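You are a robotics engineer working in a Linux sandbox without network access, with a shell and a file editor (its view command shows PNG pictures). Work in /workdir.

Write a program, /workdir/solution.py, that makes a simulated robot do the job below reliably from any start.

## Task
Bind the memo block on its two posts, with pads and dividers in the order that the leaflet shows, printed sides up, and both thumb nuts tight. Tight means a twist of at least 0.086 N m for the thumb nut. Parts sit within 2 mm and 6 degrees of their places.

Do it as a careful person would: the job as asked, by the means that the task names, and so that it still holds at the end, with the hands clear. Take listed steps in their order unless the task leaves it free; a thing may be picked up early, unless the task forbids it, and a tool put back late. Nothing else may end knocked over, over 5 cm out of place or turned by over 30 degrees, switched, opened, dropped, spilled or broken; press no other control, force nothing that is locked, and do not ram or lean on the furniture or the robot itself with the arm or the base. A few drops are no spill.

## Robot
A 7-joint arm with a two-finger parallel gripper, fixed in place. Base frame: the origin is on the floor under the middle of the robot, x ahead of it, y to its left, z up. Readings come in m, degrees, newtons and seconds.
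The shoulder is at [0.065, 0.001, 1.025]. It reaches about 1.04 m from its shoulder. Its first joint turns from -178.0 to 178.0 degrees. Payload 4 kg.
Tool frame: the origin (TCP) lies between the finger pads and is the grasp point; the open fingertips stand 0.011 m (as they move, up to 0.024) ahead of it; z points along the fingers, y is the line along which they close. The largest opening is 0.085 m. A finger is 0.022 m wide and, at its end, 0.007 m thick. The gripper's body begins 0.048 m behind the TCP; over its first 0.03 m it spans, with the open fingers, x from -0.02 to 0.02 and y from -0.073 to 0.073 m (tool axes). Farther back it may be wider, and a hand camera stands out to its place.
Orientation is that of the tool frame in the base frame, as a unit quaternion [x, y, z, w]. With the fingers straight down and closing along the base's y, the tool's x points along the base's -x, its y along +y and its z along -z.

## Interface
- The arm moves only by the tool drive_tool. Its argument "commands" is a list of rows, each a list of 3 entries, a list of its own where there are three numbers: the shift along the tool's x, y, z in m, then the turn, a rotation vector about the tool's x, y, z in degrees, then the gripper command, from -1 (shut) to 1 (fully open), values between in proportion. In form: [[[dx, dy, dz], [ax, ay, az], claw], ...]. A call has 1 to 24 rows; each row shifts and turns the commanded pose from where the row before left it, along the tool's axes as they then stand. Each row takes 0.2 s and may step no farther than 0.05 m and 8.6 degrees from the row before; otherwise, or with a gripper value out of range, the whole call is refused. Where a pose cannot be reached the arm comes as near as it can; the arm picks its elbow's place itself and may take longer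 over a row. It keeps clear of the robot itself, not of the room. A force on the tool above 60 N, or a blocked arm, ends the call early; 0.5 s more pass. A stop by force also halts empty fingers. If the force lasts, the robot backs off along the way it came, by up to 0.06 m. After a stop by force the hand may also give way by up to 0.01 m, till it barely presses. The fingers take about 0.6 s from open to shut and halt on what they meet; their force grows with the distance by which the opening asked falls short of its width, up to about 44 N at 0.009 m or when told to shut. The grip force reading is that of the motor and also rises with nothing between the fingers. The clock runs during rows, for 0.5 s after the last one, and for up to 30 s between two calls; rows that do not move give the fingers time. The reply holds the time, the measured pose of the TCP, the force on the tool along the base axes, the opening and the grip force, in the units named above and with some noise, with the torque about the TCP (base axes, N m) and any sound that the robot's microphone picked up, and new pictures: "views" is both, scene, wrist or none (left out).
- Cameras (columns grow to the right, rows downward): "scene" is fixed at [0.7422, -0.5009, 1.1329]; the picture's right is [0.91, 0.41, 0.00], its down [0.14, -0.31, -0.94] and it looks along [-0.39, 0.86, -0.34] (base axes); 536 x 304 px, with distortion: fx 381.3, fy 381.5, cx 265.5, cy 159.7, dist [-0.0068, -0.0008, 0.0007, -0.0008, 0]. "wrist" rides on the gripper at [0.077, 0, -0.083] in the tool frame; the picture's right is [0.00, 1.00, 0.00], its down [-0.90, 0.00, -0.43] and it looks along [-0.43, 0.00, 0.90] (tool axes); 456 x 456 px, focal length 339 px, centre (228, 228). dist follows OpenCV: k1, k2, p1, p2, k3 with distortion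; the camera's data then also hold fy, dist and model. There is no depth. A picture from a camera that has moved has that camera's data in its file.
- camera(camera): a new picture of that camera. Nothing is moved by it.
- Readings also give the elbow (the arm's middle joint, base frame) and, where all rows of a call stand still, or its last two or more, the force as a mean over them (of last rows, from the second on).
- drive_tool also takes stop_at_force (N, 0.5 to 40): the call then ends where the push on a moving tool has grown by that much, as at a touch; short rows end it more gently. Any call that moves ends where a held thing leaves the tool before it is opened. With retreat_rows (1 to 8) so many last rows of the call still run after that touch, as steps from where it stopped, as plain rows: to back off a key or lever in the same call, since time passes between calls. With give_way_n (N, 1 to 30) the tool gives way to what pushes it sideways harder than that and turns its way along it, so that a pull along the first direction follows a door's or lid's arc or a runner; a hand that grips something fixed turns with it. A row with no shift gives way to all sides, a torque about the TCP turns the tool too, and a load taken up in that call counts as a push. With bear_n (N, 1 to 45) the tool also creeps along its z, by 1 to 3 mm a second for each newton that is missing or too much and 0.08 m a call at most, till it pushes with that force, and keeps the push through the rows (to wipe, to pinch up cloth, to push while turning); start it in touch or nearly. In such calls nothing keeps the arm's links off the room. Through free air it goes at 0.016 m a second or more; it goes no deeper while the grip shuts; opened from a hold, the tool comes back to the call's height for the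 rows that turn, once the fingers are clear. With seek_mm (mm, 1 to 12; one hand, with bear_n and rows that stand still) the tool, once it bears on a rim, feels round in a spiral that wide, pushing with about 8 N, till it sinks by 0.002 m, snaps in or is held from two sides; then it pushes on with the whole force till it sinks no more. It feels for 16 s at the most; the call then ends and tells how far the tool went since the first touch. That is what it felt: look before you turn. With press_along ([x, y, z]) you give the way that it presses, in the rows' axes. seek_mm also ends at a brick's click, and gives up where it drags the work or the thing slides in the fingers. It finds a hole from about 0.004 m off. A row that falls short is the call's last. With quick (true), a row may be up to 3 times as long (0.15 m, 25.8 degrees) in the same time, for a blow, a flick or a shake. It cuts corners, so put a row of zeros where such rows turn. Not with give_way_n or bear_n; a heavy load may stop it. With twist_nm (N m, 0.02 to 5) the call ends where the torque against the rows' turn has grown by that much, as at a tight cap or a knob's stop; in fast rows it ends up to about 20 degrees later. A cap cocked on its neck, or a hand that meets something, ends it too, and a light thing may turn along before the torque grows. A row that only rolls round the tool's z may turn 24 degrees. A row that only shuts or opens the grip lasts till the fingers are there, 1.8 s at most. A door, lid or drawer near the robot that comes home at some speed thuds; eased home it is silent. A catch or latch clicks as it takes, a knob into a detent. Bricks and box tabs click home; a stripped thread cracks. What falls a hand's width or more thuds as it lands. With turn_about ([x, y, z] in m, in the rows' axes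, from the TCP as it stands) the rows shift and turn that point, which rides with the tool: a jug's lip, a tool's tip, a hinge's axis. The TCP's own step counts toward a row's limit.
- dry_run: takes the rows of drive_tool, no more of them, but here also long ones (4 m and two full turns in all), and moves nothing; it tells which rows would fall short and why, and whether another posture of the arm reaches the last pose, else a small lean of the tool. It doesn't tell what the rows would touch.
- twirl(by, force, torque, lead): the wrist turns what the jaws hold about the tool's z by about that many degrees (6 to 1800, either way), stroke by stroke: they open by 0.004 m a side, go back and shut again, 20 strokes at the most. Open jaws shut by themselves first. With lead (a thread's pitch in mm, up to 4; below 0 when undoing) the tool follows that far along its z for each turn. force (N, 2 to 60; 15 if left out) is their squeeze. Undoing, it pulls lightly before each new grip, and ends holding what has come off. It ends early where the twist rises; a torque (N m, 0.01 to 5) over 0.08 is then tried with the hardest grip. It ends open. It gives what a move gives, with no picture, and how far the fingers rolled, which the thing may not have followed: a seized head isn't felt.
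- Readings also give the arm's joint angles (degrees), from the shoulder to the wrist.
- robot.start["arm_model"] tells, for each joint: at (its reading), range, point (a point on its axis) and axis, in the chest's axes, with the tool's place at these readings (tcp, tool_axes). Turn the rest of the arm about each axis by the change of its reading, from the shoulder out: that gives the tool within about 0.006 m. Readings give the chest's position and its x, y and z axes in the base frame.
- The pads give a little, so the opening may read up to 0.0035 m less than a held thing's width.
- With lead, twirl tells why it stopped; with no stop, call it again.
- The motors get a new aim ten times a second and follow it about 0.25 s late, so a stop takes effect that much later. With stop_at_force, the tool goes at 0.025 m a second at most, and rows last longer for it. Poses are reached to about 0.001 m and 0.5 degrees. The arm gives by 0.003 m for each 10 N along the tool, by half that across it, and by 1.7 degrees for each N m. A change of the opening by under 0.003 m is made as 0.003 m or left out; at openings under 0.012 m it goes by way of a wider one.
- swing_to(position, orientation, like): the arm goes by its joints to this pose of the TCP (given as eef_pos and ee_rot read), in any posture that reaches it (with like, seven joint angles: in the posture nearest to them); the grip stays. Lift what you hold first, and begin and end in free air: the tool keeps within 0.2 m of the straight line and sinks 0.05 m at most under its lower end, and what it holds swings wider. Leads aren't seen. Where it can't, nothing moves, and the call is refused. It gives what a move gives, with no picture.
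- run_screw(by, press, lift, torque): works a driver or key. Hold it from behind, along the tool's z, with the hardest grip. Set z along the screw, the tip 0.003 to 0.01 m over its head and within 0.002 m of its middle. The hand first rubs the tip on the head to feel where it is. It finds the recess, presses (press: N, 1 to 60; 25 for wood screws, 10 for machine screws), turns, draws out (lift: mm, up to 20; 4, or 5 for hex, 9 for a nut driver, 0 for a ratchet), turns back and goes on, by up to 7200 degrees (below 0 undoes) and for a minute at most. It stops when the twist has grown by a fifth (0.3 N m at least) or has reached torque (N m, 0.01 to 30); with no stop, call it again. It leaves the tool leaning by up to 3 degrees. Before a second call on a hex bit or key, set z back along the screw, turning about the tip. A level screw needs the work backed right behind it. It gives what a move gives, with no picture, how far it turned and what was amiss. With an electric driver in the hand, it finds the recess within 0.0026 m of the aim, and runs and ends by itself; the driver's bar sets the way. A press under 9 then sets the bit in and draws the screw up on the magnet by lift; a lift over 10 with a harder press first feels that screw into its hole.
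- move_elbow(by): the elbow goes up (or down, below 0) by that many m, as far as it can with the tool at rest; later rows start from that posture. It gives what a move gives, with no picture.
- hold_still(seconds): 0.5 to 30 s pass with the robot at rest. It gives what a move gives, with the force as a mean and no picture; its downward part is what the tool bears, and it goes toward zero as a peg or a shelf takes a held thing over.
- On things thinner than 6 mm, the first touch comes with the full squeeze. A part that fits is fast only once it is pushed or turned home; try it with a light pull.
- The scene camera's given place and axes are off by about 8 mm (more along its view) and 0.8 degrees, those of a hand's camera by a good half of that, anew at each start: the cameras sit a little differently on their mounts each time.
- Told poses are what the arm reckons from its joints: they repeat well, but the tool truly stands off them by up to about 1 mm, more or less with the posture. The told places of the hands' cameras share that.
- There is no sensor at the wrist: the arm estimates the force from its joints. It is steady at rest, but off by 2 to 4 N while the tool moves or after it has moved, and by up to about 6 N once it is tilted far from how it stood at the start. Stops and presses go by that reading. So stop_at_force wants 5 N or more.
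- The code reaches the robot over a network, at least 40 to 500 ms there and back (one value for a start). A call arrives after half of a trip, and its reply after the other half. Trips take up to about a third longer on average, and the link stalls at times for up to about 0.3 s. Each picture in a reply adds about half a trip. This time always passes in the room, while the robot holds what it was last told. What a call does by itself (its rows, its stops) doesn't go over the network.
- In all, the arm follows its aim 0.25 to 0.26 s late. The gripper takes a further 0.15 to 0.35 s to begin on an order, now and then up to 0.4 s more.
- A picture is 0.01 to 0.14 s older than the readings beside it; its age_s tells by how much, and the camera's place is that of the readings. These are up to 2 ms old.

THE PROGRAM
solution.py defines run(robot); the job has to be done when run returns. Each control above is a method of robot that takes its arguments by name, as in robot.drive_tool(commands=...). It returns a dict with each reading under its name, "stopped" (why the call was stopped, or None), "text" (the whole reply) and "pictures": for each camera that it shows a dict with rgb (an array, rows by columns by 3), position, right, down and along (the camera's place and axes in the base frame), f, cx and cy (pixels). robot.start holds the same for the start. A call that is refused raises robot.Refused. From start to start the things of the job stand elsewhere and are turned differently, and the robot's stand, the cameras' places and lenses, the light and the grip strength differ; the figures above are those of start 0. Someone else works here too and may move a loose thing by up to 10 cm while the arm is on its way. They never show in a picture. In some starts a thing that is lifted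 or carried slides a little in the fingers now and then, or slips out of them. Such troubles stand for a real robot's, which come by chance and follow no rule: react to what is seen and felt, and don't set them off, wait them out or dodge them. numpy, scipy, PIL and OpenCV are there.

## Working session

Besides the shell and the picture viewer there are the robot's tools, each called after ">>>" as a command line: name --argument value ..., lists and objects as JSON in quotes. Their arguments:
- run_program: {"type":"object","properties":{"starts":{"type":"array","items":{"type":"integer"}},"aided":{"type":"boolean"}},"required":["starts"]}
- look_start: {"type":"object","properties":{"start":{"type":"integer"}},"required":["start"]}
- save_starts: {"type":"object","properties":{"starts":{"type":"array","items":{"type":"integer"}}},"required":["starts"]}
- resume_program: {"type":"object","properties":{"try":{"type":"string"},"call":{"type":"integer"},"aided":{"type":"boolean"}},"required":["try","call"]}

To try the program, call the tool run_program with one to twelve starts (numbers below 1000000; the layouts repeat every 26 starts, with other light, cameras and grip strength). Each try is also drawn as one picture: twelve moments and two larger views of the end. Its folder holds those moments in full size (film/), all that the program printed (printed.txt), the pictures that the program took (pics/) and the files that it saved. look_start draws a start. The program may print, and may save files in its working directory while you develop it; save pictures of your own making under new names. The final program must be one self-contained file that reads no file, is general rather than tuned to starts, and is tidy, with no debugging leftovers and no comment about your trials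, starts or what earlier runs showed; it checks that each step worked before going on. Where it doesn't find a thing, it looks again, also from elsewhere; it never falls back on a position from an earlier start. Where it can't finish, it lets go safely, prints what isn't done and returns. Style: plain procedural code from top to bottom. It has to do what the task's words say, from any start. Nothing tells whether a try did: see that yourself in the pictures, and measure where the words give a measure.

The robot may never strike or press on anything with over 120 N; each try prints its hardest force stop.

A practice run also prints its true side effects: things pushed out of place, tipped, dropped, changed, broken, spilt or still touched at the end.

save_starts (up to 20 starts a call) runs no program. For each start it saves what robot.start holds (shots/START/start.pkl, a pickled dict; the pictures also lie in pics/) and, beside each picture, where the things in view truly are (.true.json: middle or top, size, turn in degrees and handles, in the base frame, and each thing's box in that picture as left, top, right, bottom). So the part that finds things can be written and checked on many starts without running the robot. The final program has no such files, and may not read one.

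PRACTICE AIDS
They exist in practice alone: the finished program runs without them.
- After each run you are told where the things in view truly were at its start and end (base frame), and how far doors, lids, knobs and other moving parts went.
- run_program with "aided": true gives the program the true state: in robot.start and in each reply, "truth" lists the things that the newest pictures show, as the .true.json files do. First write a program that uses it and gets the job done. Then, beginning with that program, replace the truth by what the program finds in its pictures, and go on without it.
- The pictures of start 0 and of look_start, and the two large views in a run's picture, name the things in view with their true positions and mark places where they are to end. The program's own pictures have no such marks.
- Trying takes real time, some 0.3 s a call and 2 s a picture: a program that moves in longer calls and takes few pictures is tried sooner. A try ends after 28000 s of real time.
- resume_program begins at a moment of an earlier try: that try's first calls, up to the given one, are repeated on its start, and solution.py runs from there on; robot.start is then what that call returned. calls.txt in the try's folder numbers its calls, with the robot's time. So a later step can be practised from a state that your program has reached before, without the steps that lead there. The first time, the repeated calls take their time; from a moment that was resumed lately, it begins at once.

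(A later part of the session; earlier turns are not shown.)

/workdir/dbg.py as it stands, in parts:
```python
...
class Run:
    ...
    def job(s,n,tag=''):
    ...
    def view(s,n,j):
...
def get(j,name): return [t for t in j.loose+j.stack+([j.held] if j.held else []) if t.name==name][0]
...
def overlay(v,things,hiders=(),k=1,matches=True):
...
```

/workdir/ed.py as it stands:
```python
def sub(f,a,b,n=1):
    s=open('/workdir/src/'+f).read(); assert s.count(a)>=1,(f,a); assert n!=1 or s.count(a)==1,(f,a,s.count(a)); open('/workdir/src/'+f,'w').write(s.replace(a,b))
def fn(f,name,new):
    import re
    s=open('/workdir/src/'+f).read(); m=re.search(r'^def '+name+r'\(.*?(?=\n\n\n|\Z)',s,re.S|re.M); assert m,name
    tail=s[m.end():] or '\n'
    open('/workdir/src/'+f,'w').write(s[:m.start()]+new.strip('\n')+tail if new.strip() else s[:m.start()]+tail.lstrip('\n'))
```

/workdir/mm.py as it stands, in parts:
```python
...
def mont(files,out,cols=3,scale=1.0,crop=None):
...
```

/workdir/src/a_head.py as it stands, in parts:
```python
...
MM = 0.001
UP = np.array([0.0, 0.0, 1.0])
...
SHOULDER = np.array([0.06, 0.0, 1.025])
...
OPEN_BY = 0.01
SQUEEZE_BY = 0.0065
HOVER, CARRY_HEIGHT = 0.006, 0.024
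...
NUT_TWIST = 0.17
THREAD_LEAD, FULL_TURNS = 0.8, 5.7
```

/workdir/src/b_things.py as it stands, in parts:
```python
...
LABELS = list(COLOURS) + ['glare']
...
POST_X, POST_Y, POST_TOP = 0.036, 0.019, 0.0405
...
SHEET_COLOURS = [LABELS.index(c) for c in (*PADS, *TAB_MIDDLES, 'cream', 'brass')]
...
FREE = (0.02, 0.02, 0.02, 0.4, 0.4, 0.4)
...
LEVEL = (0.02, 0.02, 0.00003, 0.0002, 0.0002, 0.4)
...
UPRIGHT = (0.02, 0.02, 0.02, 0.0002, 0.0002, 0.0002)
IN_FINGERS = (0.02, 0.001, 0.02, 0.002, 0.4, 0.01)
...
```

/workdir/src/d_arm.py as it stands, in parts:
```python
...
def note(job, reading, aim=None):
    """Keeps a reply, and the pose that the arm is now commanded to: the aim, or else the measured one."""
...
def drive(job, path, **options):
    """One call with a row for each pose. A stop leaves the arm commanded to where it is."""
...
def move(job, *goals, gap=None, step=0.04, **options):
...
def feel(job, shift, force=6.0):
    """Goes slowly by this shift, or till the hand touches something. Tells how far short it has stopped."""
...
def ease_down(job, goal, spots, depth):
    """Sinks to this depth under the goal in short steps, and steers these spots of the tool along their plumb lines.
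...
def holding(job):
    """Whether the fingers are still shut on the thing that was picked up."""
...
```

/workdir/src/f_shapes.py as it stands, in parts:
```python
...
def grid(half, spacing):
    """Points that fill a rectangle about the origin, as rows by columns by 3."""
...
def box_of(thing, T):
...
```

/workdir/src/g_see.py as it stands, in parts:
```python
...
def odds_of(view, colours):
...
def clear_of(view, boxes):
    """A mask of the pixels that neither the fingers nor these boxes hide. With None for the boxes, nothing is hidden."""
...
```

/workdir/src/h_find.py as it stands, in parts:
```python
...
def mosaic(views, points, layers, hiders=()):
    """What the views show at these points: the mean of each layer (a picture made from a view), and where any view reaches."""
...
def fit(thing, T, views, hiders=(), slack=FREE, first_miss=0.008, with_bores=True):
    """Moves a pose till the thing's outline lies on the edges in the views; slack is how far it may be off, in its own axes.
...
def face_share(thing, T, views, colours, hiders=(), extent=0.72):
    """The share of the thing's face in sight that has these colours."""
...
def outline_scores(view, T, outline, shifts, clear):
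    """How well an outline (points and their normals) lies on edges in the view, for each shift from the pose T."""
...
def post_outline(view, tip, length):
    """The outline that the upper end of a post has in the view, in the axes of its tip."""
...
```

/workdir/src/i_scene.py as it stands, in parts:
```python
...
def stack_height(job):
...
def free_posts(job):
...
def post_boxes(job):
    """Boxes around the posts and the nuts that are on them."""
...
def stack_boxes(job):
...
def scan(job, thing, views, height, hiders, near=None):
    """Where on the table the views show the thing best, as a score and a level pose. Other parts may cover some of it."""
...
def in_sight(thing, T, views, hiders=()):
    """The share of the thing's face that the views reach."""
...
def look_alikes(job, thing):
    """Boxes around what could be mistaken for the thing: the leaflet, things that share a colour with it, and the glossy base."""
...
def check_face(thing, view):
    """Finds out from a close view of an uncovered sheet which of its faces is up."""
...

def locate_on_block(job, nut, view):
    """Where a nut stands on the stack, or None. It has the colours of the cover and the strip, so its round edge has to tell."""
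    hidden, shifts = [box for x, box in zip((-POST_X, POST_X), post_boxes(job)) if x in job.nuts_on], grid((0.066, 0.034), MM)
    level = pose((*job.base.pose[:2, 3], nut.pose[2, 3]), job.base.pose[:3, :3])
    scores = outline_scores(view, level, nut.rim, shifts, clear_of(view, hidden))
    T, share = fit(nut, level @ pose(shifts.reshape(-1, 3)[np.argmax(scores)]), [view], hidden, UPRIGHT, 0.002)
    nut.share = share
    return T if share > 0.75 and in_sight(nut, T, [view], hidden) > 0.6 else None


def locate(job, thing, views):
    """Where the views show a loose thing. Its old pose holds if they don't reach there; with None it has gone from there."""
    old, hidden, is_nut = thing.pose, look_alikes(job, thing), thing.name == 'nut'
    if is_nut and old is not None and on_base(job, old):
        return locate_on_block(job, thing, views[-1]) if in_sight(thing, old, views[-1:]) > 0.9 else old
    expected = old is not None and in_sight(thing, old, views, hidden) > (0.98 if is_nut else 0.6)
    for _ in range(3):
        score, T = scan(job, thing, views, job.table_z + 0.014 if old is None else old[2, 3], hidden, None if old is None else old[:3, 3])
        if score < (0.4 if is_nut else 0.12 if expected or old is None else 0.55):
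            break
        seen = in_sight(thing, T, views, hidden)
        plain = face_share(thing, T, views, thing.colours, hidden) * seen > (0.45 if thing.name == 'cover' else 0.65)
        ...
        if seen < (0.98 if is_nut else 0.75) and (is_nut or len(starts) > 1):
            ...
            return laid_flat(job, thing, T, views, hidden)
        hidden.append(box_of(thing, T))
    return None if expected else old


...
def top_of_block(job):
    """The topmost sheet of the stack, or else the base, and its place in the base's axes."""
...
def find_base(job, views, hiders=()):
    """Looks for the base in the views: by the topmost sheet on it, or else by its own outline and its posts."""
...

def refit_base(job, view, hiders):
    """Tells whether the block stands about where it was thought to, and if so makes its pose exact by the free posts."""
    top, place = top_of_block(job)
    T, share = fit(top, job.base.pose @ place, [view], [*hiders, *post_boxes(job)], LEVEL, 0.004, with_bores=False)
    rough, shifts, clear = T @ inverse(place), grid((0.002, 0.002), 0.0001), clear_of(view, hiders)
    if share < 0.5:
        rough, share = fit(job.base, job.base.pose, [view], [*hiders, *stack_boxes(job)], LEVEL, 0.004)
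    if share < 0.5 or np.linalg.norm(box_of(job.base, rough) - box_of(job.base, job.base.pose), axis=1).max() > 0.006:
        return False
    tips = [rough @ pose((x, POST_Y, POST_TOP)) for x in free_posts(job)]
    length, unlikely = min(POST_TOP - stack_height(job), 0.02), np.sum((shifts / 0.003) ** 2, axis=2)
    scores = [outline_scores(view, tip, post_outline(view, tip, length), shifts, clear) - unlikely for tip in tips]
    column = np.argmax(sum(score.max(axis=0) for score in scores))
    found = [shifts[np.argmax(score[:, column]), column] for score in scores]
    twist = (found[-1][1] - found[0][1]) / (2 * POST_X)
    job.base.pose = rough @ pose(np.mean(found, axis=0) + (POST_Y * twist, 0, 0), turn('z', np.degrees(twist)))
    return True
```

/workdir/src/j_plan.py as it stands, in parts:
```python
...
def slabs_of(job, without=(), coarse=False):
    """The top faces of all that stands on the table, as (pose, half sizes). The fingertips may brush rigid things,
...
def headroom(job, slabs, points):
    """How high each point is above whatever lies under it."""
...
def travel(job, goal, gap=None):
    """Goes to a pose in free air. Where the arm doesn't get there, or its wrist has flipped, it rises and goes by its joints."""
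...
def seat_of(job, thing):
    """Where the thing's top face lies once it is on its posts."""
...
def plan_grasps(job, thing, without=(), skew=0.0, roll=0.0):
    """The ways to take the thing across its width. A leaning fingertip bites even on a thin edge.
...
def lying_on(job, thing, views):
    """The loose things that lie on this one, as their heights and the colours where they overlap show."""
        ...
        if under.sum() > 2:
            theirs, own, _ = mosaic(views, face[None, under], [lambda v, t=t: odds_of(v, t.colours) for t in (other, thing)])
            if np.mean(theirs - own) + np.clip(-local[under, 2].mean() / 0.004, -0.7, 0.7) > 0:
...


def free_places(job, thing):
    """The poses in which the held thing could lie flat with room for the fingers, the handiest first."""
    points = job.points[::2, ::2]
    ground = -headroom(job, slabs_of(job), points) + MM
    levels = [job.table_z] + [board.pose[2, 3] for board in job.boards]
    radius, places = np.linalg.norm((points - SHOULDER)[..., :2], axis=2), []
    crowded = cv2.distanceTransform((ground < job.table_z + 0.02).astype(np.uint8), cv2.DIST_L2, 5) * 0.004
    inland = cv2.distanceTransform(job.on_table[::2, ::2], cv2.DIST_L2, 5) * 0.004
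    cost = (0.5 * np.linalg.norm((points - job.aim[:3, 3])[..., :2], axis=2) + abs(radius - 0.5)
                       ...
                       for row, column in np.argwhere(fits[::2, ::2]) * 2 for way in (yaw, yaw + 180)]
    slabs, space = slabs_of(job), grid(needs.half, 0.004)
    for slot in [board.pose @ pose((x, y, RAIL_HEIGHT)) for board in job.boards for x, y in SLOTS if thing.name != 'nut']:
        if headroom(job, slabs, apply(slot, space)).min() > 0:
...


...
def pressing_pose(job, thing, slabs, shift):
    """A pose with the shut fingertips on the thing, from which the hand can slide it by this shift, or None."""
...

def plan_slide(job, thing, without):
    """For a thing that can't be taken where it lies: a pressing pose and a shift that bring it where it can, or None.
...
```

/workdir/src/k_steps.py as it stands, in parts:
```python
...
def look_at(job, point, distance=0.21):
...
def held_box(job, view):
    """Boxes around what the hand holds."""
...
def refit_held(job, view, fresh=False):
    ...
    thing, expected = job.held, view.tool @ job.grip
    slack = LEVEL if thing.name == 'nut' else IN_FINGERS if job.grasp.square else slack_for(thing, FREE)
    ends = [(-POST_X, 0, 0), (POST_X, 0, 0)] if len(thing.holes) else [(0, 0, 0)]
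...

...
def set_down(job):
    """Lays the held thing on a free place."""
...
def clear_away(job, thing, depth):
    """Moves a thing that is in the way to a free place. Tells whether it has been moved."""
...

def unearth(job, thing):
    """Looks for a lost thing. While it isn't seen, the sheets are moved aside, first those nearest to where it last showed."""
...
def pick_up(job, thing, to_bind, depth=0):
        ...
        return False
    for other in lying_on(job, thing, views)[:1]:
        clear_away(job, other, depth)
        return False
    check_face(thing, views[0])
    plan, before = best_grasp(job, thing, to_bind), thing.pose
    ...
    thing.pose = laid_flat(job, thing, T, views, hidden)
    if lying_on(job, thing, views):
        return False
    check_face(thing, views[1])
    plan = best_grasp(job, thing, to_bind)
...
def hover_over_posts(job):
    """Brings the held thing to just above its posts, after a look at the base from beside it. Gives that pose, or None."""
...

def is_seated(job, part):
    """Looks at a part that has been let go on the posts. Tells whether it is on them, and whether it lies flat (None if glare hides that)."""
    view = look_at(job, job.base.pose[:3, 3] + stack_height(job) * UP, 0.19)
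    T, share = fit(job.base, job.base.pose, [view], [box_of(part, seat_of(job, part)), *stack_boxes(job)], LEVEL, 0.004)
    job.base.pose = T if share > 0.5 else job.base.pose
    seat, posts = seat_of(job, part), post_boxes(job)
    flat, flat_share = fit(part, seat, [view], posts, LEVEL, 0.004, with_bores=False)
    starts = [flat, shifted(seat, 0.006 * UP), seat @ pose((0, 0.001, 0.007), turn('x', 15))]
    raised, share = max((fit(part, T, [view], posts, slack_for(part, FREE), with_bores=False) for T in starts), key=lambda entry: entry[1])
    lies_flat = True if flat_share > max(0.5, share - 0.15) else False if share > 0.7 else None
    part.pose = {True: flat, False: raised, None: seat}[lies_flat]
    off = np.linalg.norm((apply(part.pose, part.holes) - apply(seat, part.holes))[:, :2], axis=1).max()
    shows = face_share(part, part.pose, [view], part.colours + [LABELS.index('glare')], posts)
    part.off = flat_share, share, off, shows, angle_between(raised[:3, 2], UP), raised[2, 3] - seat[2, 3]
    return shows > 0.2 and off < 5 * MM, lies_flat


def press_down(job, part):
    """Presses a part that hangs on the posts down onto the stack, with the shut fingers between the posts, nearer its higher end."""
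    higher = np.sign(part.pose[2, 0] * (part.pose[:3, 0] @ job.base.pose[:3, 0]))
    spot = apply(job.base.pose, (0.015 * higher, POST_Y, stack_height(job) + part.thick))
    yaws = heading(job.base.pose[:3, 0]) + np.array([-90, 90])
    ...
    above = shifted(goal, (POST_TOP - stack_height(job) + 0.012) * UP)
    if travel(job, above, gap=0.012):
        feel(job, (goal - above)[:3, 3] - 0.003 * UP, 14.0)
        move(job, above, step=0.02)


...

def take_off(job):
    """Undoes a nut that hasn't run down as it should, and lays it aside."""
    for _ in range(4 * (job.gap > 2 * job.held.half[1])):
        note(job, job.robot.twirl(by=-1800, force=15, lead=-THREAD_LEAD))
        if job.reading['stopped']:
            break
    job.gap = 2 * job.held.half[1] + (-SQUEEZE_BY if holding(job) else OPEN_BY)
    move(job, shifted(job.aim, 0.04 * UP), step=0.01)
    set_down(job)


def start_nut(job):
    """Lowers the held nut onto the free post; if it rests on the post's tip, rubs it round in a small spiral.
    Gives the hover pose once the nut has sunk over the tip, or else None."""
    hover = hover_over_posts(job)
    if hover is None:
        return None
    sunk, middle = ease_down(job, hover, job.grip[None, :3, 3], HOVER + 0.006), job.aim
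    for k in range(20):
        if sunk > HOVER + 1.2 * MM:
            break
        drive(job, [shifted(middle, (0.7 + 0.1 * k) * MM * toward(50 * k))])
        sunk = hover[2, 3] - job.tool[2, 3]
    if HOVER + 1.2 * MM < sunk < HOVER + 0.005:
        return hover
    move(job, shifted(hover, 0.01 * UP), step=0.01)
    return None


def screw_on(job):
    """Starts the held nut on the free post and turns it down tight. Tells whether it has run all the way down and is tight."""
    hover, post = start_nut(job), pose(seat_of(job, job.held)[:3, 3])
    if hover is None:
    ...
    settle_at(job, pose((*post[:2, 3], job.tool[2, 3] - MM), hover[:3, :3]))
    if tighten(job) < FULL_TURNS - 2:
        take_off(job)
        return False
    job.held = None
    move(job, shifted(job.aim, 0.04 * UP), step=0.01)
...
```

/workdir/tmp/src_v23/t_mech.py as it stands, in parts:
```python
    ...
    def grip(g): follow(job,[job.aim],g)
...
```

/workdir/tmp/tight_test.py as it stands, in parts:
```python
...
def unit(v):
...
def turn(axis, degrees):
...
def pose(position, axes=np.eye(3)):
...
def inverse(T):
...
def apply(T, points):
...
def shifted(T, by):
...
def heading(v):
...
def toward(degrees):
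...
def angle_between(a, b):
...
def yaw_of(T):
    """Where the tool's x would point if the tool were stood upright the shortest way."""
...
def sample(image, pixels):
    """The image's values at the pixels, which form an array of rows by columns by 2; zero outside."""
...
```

View /workdir/tmp/m.png

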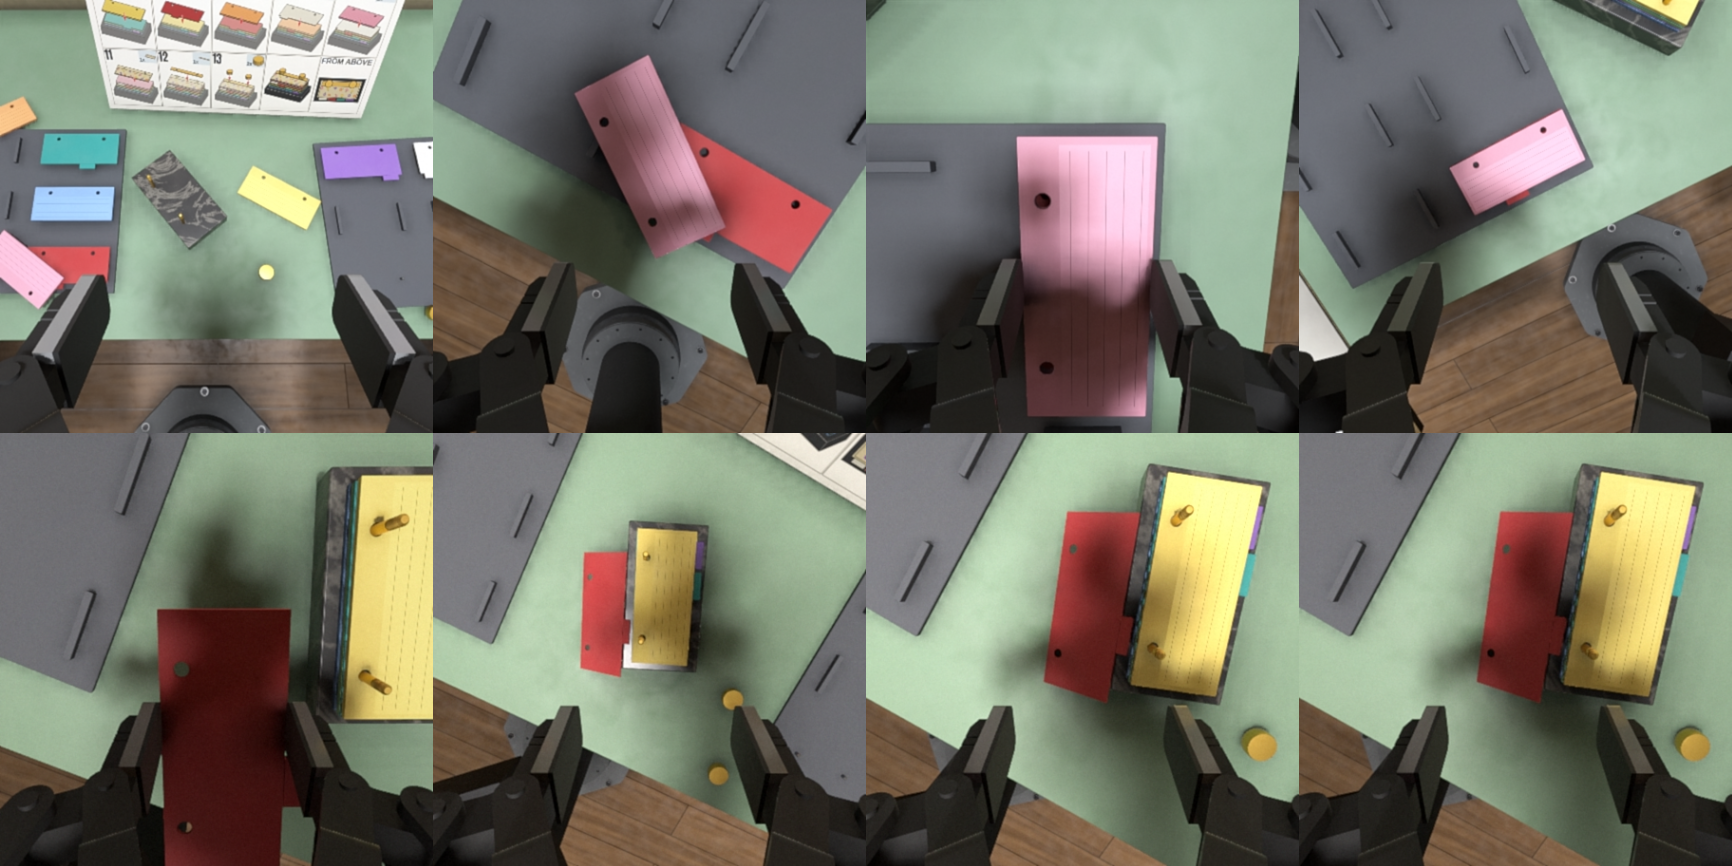

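```bash
cd /workdir && sed -n '/ v45 /,/ v56 /p' runs/036_start132/log.txt | cut -c1-150 | head -22; python3 - <<'P'
from dbg import *
import mm
ims=[]
r=Run('036_start131'); j=r.job(46,'best_grasp'); t=get(j,'red'); v=r.view(47,j); hid=look_alikes(j,t)
print('red',t.pose[:3,3],in_sight(t,t.pose,[v],hid),scan(j,t,[v],t.pose[2,3],hid,t.pose[:3,3])[0],locate(j,t,[v]),t.share)
ims.append(overlay(v,[(t,t.pose)]))
r=Run('036_start132'); j=r.job(46,'best_grasp'); t=get(j,'yellow'); v=r.view(47,j); hid=look_alikes(j,t)
s,T=scan(j,t,[v],t.pose[2,3],hid,t.pose[:3,3]); T2=locate(j,t,[v]); print('yellow',t.pose[:3,3],s,T[:3,3],T2[:3,3],t.share)
ims.append(overlay(v,[(t,T2)],hid))
r=Run('036_start133'); j=r.job(112,'pick_up'); t=[n for n in j.loose if n.pose[2,3]>.8][0]; v=r.view(113,j)
level=pose((*j.base.pose[:2,3],t.pose[2,3]),j.base.pose[:3,:3]); sh=grid((.066,.034),MM); sc=outline_scores(v,level,t.rim,sh,clear_of(v,[]))
T=level@pose(sh.reshape(-1,3)[np.argmax(sc)]); print(sc.max(),T[:3,3],t.pose[:3,3],[fit(t,S,[v],[],UPRIGHT,0.002)[1] for S in(T,t.pose)])
ims.append(overlay(v,[(t,T)],k=3)[300:756,450:906]); o=odds_of(v,t.colours); ims.append(cv2.cvtColor((o*255).astype(np.uint8),cv2.COLOR_GRAY2BGR))
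mm.mont(ims,'tmp/m.png',4,0.95)
P
```

```text
  352 v45   is_seated teal -> [True True] flat1.00 free1.00 off0.6 shows1.00 tilt0.5 dz-0.4 base (403.5 354.4 766.2 y68.3 t0.0)
  352 v45  thread_on -> True 
  352 v45  pick_up yellow True
  358 v46   best_grasp yellow -> plan(spin180 lean14 shift0 depth5.5 cost4.7 roll-11 INDIRECT) (706.8 -12.4 754.1 y168.6 t8.7) sh1.00
  363 v47   lying_on yellow -> [strip] 
  363 v47  pick_up -> False gap62.0 F0
  363 v47  pick_up yellow True
  366 v48   best_grasp yellow -> plan(spin180 lean14 shift0 depth5.5 cost4.7 roll-11 INDIRECT) (706.5 -12.4 753.6 y168.7 t8.9) sh0.98
  370 v49   lying_on yellow -> [strip] 
  370 v49  pick_up -> False gap62.0 F0
  370 v49  pick_up yellow True
  374 v50   best_grasp yellow -> plan(spin180 lean14 shift0 depth5.5 cost4.7 roll-11 INDIRECT) (706.6 -12.5 753.4 y168.7 t9.0) sh0.98
  378 v51   lying_on yellow -> [strip] 
  378 v51  pick_up -> False gap62.0 F0
  378 v51  pick_up yellow True
  382 v52   best_grasp yellow -> plan(spin180 lean14 shift0 depth5.5 cost4.7 roll-11 INDIRECT) (706.4 -12.6 753.3 y168.7 t9.0) sh0.98
  386 v53   lying_on yellow -> [strip] 
  386 v53  pick_up -> False gap62.0 F0
  386 v53  pick_up yellow True
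  390 v54   best_grasp yellow -> plan(spin180 lean14 shift0 depth5.5 cost4.7 roll-11 INDIRECT) (706.5 -12.5 753.5 y168.7 t9.0) sh0.98
  394 v55   best_grasp yellow -> plan(spin180 lean14 shift0 depth5.5 cost4.7 roll-11 INDIRECT) (706.2 -12.4 753.3 y168.7 t8.3) sh0.94
  402 v55   feel  -> -0.71m  z769.4
red [0.27 0.51 0.76] 0.6140350877192983 0.41537994146347046 None 0.0
yellow [ 0.71 -0.01  0.75] 0.648012638092041 [ 0.7  -0.01  0.75] [ 0.71 -0.01  0.75] 0.952054794520548
5.0824175 [0.4  0.47 0.81] [0.32 0.48 0.81] [0.4375, 0.9583333333333334]
```

View /workdir/tmp/m.png

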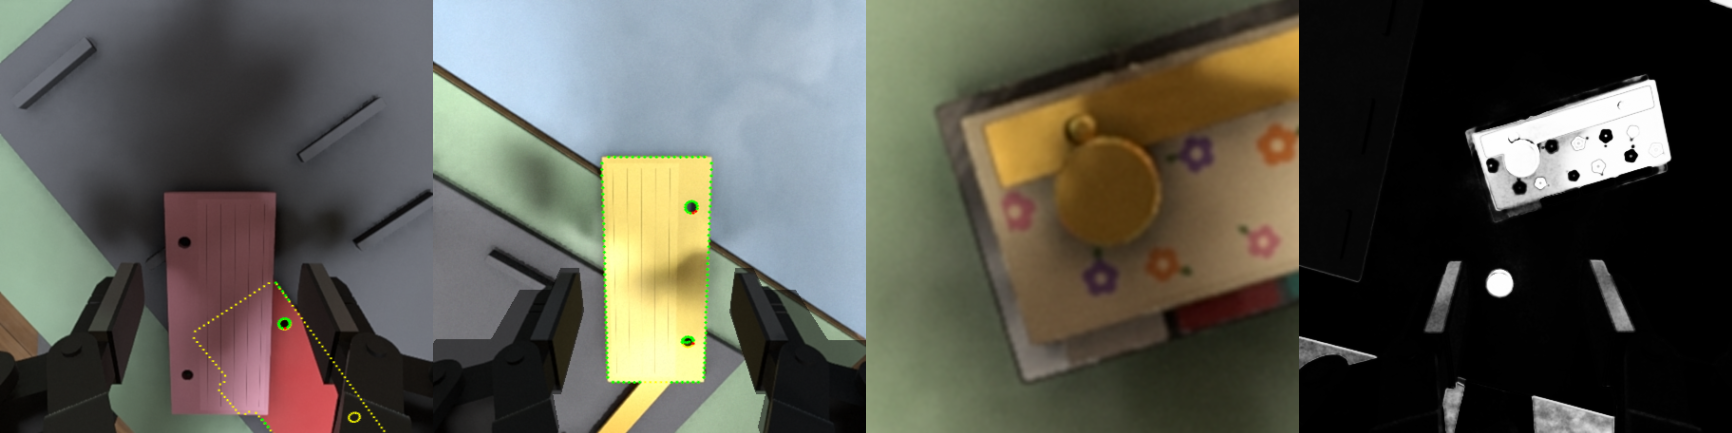

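```bash
cd /workdir && python3 - <<'P'
from ed import *
# nut on block: several candidates
fn('i_scene.py','locate_on_block','''
def locate_on_block(job, nut, view):
    """Where a nut stands on the stack, or None. It has the colours of the cover and the strip, so its round edge has to tell."""
    hidden, shifts = [box for x, box in zip((-POST_X, POST_X), post_boxes(job)) if x in job.nuts_on], grid((0.066, 0.034), MM)
    level = pose((*job.base.pose[:2, 3], nut.pose[2, 3]), job.base.pose[:3, :3])
    scores = outline_scores(view, level, nut.rim, shifts, clear_of(view, hidden))
    peaks = scores == cv2.dilate(scores, np.ones((7, 7)))
    starts = [nut.pose] + [level @ pose(shift) for shift in shifts[peaks][np.argsort(-scores[peaks])[:8]]]
    T, share = max((fit(nut, start, [view], hidden, UPRIGHT, 0.002) for start in starts), key=lambda entry: entry[1])
    nut.share = share
    return T if share > 0.8 and in_sight(nut, T, [view], hidden) > 0.6 else None
''')
sub('i_scene.py','''        hidden.append(box_of(thing, T))
    return None if expected else old
''','''        hidden.append(box_of(thing, T))
    return None if expected and not peeps_out(thing, old, views, look_alikes(job, thing)) else old
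''')
sub('i_scene.py','''def locate_on_block(''','''def peeps_out(thing, T, views, hiders):
    """Whether a thing that lies there, partly under others, would explain what the views show."""
    own, covered = (face_share(thing, T, views, colours, hiders, 0.95) for colours in (thing.colours[:1], [*thing.colours, *SHEET_COLOURS]))
    return thing.name != 'nut' and 0.1 < own < 0.7 and covered > 0.85


def locate_on_block(''')
# base check by its posts
fn('i_scene.py','refit_base','''
def refit_base(job, view, hiders):
    """Tells whether the block stands about where it was thought to, and if so makes its pose exact by the free posts."""
    top, place = top_of_block(job)
    T, share = fit(top, job.base.pose @ place, [view], [*hiders, *post_boxes(job)], LEVEL, 0.004, with_bores=False)
    rough, shifts, clear = T @ inverse(place), grid((0.002, 0.002), 0.0001), clear_of(view, hiders)
    if share < 0.5:
        rough, share = fit(job.base, job.base.pose, [view], [*hiders, *stack_boxes(job)], LEVEL, 0.004)
    if share < 0.5 or np.linalg.norm(box_of(job.base, rough) - box_of(job.base, job.base.pose), axis=1).max() > 0.006:
        return False
    scores, length = [], min(POST_TOP - stack_height(job), 0.02)
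    for tip in (rough @ pose((x, POST_Y, POST_TOP)) for x in free_posts(job)):
        near, around = (outline_scores(view, tip, post_outline(view, tip, length), spread * shifts, clear) for spread in (1, 4.5))
        if near.max() < 1.5 * np.median(around):
            return False
        scores.append(near - np.sum((shifts / 0.003) ** 2, axis=2))
    column = np.argmax(sum(score.max(axis=0) for score in scores))
    found = [shifts[np.argmax(score[:, column]), column] for score in scores]
    twist = (found[-1][1] - found[0][1]) / (2 * POST_X)
    job.base.pose = rough @ pose(np.mean(found, axis=0) + (POST_Y * twist, 0, 0), turn('z', np.degrees(twist)))
    return True
''')
# on-top test without glare
sub('j_plan.py','''[lambda v, t=t: odds_of(v, t.colours) for t in (other, thing)])''','''[lambda v, t=t: odds_of(v, t.colours[:2]) for t in (other, thing)])''')
P
grep -n "BRASSY" src/*.py | head; grep -n "colours\[:1\]" src/*.py
```

```text
src/b_things.py:20:BRASSY = ('brass', 'yellow', 'glare')
src/f_shapes.py:40:              make_thing('strip', BRASSY, (0.112, 0.014, 0.002), [(-POST_X, 0), (POST_X, 0)], bore=0.0033)]
src/f_shapes.py:45:    return make_thing('nut', (*BRASSY, 'cream', 'white', 'orange'), (0.022, 0.022, 0.013))
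src/i_scene.py:196:    own, covered = (face_share(thing, T, views, colours, hiders, 0.95) for colours in (thing.colours[:1], [*thing.colours, *SHEET_COLOURS]))
src/i_scene.py:241:    own = mosaic(views, points, [lambda v: odds_of(v, thing.colours[:1])], look_alikes(job, thing))[0]
```

```bash
cd /workdir && python3 - <<'P'
from ed import *
sub('j_plan.py','''            theirs, own, _ = mosaic(views, face[None, under], [lambda v, t=t: odds_of(v, t.colours[:2]) for t in (other, thing)])''',
'''            alike = set(thing.colours) & set(other.colours)
            tints = [[c for c in t.colours if not (alike and LABELS[c] == 'glare')] for t in (other, thing)]
            theirs, own, _ = mosaic(views, face[None, under], [lambda v, c=c: odds_of(v, c) for c in tints])''')
sub('k_steps.py','''    if lying_on(job, thing, views):
        return False
    check_face(thing, views[1])''','''    if uncover(job, thing, views, depth):
        return False
    check_face(thing, views[1])''')
sub('k_steps.py','''    for other in lying_on(job, thing, views)[:1]:
        clear_away(job, other, depth)
        return False
''','''    if uncover(job, thing, views, depth):
        return False
''')
sub('k_steps.py','''def unearth(job, thing):''','''def uncover(job, thing, views, depth):
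    """Tells whether anything lies on the thing, and if so moves one such thing away."""
    on_top = lying_on(job, thing, views)
    if on_top:
        clear_away(job, on_top[0], depth)
    return bool(on_top)


def unearth(job, thing):''')
# keep-out round lost things
sub('j_plan.py','''def free_places(job, thing):
    """The poses in which the held thing could lie flat with room for the fingers, the handiest first."""
    points = job.points[::2, ::2]
    ground = -headroom(job, slabs_of(job), points) + MM
''','''def free_places(job, thing):
    """The poses in which the held thing could lie flat with room for the fingers, the handiest first.
    Where a lost thing was last seen is not free."""
    slabs = slabs_of(job) + [(pose((*other.last_seen[:2], job.table_z + 0.017)), (0.05, 0.05))
                             for other in job.loose if other.pose is None and other.last_seen is not None]
    points = job.points[::2, ::2]
    ground = -headroom(job, slabs, points) + MM
''')
sub('j_plan.py','''    slabs, space = slabs_of(job), grid(needs.half, 0.004)
''','''    space = grid(needs.half, 0.004)
''')
# sliding a leaning sheet: it ends flat
fn('j_plan.py','plan_slide','''
def come_to_rest(job, slabs, thing, T):
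    """The pose that a steeply leaning thing takes once it has been slid there: flat, if nothing holds it up any more."""
    flat = pose(T[:3, 3], turn('z', heading(T[:3, 0])))
    room = headroom(job, slabs, apply(flat, grid(thing.half + 0.005, 0.005))).min()
    return shifted(flat, (thing.thick + MM - room) * UP) if angle_between(T[:3, 2], UP) > 15 and room > thing.thick else T


def plan_slide(job, thing, without):
    """For a thing that can't be taken where it lies: a pressing pose and a shift that bring it where it can, or None.
    A leaning thing would not follow the fingers down its slope."""
    slabs, underside = slabs_of(job, without), apply(thing.pose, grid(thing.half - 4 * MM, 0.005) - thing.thick * UP)
    room, inward = min(headroom(job, slabs, underside).min(), 0), SHOULDER + 0.45 * toward(job.bearing) - thing.pose[:3, 3]
    ways = [toward(heading(thing.pose[:3, 0]) + angle) for angle in range(0, 360, 15)]
    ways = sorted((way for way in ways if way @ thing.pose[:3, 2] < 0.15), key=lambda way: -way @ inward)
    for shift in (length * way for length in (0.03, 0.05, 0.08, 0.12, 0.16) for way in ways):
        end = come_to_rest(job, slabs, thing, shifted(thing.pose, shift))
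        on_table = sample(job.on_table, (box_of(thing, end)[None, :, :2] - job.points[0, 0, :2]) / 0.002).all()
        if on_table and headroom(job, slabs, underside + np.linspace(0.2, 1, 9).reshape(-1, 1, 1, 1) * shift).min() > room - MM:
            if any(plan.depth > 0.002 for plan in plan_grasps(job, Record(**{**vars(thing), 'pose': end}), without)):
                start = pressing_pose(job, thing, slabs, shift + 0.01 * unit(shift))
                if start is not None:
                    return start, shift + 0.01 * unit(shift)
    return None
''')
# seat check
fn('k_steps.py','is_seated','''
def is_seated(job, part):
    """Looks at a part that has been let go on the posts. Tells whether it is there, and whether it lies flat (None if glare hides that)."""
    view = look_at(job, job.base.pose[:3, 3] + stack_height(job) * UP, 0.19)
    T, share = fit(job.base, job.base.pose, [view], [box_of(part, seat_of(job, part)), *stack_boxes(job)], LEVEL, 0.004)
    job.base.pose = T if share > 0.5 else job.base.pose
    seat, posts = seat_of(job, part), post_boxes(job)
    flat, flat_share = fit(part, seat, [view], posts, LEVEL, 0.004, with_bores=False)
    starts = [flat, shifted(seat, 0.006 * UP), seat @ pose((0, 0.001, 0.007), turn('x', 15))] * (part.name != 'strip')
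    raised, share = max((fit(part, T, [view], posts, FREE, with_bores=False) for T in starts), key=lambda entry: entry[1], default=(seat, 0))
    lies_flat = True if flat_share > max(0.5, share - 0.15) else False if share > 0.7 else None
    part.pose = {True: flat, False: raised, None: seat}[lies_flat]
    off = np.linalg.norm((apply(part.pose, part.holes) - apply(seat, part.holes))[:, :2], axis=1).max()
    shows = face_share(part, part.pose, [view], part.colours + [LABELS.index('glare')], posts)
    part.off = flat_share, share, off, shows, angle_between(raised[:3, 2], UP), raised[2, 3] - seat[2, 3]
    return shows > 0.2 and off < 5 * MM, lies_flat
''')
sub('k_steps.py','''with the shut fingers between the posts, nearer its higher end."""''','''with the shut fingers between the posts, nearer its higher end.
    Tells whether the fingers have come down to where it is to lie."""''')
sub('k_steps.py','''    if travel(job, above, gap=0.012):
        feel(job, (goal - above)[:3, 3] - 0.003 * UP, 14.0)
        move(job, above, step=0.02)
''','''    if not travel(job, above, gap=0.012):
        return False
    short = feel(job, (goal - above)[:3, 3] - 0.003 * UP, 14.0)
    move(job, above, step=0.02)
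    return short < 0.005
''')
sub('k_steps.py','''                press_down(job, part)
                on_posts, lies_flat = is_seated(job, part)
            return on_posts and lies_flat is not False
''','''                felt_flat = press_down(job, part)
                on_posts, lies_flat = is_seated(job, part)
                return on_posts and (felt_flat if lies_flat is None else lies_flat)
            return on_posts
''')
# nuts
sub('b_things.py','FIXED =','SAGGING = (0.0003, 0.0003, 0.02, 0.0002, 0.0002, 0.0002)\nFIXED =')
sub('k_steps.py',"slack = LEVEL if thing.name == 'nut' else IN_FINGERS","slack = SAGGING if thing.name == 'nut' else IN_FINGERS")
fn('k_steps.py','start_nut','''
def start_nut(job):
    """Lowers the held nut onto the free post; if it rests on the post's tip, rubs it round in a small spiral.
    Gives the hover pose once the nut has sunk over the tip, or else None."""
    hover = hover_over_posts(job)
    if hover is None:
        return None
    sunk, middle = ease_down(job, hover, job.grip[None, :3, 3], HOVER + 0.006), job.aim
    over_tip = min(sunk, HOVER) + 1.1 * MM
    for k in range(16):
        if sunk > over_tip:
            break
        drive(job, [shifted(middle, (0.7 + 0.1 * k) * MM * toward(50 * k))])
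        sunk = hover[2, 3] - job.tool[2, 3]
    if over_tip < sunk < HOVER + 0.005:
        return hover
    move(job, shifted(hover, 0.01 * UP), step=0.01)
    return None
''')
fn('k_steps.py','tighten','''
def twirl(job, **how):
    """Turns the nut between the fingers. Tells by how many turns, and whether its twist has stopped that."""
    note(job, job.robot.twirl(lead=np.copysign(THREAD_LEAD, how['by']), **how))
    job.gap = job.reading['finger_gap']
    return abs(job.reading['fingers rolled']) / 360, 'rose' in (job.reading['stopped'] or '')


def tighten(job):
    """Runs the nut down, and tries it with a harder squeeze till it gives no more. Tells whether it is all the way down and tight."""
    turns, tight = 0.0, False
    while turns < FULL_TURNS + 2:
        rolled, stopped = twirl(job, by=1800, force=15, torque=NUT_TWIST)
        if job.gap < 2 * job.held.half[1]:
            return False
        turns, tight = turns + max(rolled, 0.5 * (not stopped)), stopped
        if stopped or turns > FULL_TURNS + 1:
            for _ in range(3):
                rolled, stopped = twirl(job, by=60, force=30, torque=NUT_TWIST)
                turns, tight = turns + rolled, tight or stopped
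                if stopped and rolled < 0.05:
                    return turns > FULL_TURNS - 2
            if tight and turns > FULL_TURNS:
                return True
    return False
''')
fn('k_steps.py','take_off','''
def take_off(job):
    """Undoes a nut that hasn't run down as it should, and lays it aside. Tells whether it is off the post."""
    width = 2 * job.held.half[1]
    for _ in range(4 * (job.gap > width)):
        twirl(job, by=-1800, force=15)
        if job.reading['stopped']:
            break
    if job.gap > width + 2 * MM and 'nothing' not in (job.reading['stopped'] or ''):
        return False
    job.gap = width + (-SQUEEZE_BY if holding(job) else OPEN_BY)
    move(job, shifted(job.aim, 0.04 * UP), step=0.01)
    set_down(job)
    return True
''')
sub('k_steps.py','''    if tighten(job) < FULL_TURNS - 2:
        take_off(job)
        return False
''','''    if not tighten(job):
        if take_off(job):
            return False
        print('Not done for sure: a nut sits fast on its post, but has not run down as it should.')
''')
sub('k_steps.py','''Tells whether it has run all the way down and is tight."""
    hover, post''','''Tells whether it is on for good."""
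    hover, post''')
P
./build.sh; python3 - <<'P'
from dbg import *
r=Run('036_start131'); j=r.job(46,'best_grasp'); t=get(j,'red'); print(locate(j,t,[r.view(47,j)]) is t.pose)
r=Run('036_start133'); j=r.job(112,'pick_up'); t=[n for n in j.loose if n.pose[2,3]>.8][0]; print(locate(j,t,[r.view(113,j)])[:3,3],t.share)
j=r.job(109,'refit_base'); print(refit_base(j,j.view,held_box(j,j.view)), find_base(j,[j.view],held_box(j,j.view)),j.base.pose[:3,3]*1000,refit_base(j,j.view,held_box(j,j.view)),j.base.pose[:3,3]*1000)
r=Run('036_start132'); j=r.job(74,'slide_free'); t=get(j,'red'); p=plan_slide(j,t,[t]); print(p and (p[0][:3,3],yaw_of(p[0]),p[1]))
for s in (115,119,120,121,122,124,126,127,128,110):
    r=Run('035_start%d'%s)
    for t,n,_ in r.S['snaps']:
        if t=='is_seated strip':
            j=r.job(n,t); j.stack.append(get(j,'strip')); v=r.view(n+1,j); nut=get(j,'nut')
            nut.pose=j.base.pose@pose((0,0,stack_height(j)+.013)); T=locate_on_block(j,nut,v); print(s,round(nut.share,2),T is not None,end='; ')
P
python3 tmp/rb.py; python3 -c "
import pickle;R=pickle.load(open('/workdir/tmp/rb.pkl','rb')); print(len(R),[r[:3] for r in R if r[3] is None])"
```

```text
True
[0.32 0.48 0.82] 0.9583333333333334
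False True [353.05 464.21 766.4 ] True [353.08 463.21 766.4 ]
(array([0.34, 0.37, 0.78]), np.float64(142.36198082688554), array([0.01, 0.09, 0.  ]))
115 0.4 False; 119 0.6 False; 120 0.58 False; 121 0.52 False; 122 0.48 False; 124 0.52 False; 126 0.56 False; 127 0.59 False; 128 0.62 False; 110 0.46 False; 294 [('start110', 55, 5), ('start110', 97, 9), ('start117', 122, 11), ('start133', 109, 11)]
```

```bash
cd /workdir && python3 - <<'P'
from ed import *
fn('k_steps.py','tighten','''
def tighten(job):
    """Runs the nut down, and tries it with a harder squeeze till it gives no more. Tells whether it is all the way down and tight."""
    turns, seated = 0.0, False
    while turns < FULL_TURNS + 2:
        stroke = dict(by=60, force=30) if seated or turns > FULL_TURNS else dict(by=1800, force=15)
        rolled, stopped = twirl(job, torque=NUT_TWIST, **stroke)
        if job.gap < 2 * job.held.half[1]:
            return False
        if seated and stopped and rolled < 0.04:
            return turns > FULL_TURNS - 2
        turns += max(rolled, 0.04)
        seated = stopped or seated and turns > FULL_TURNS - 0.4
    return seated
''')
P
python3 resume.py 036_start132 73 pick_up 1
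```

```text
036_start132 call ['342', '532.5', 's', 'drive_tool']
```

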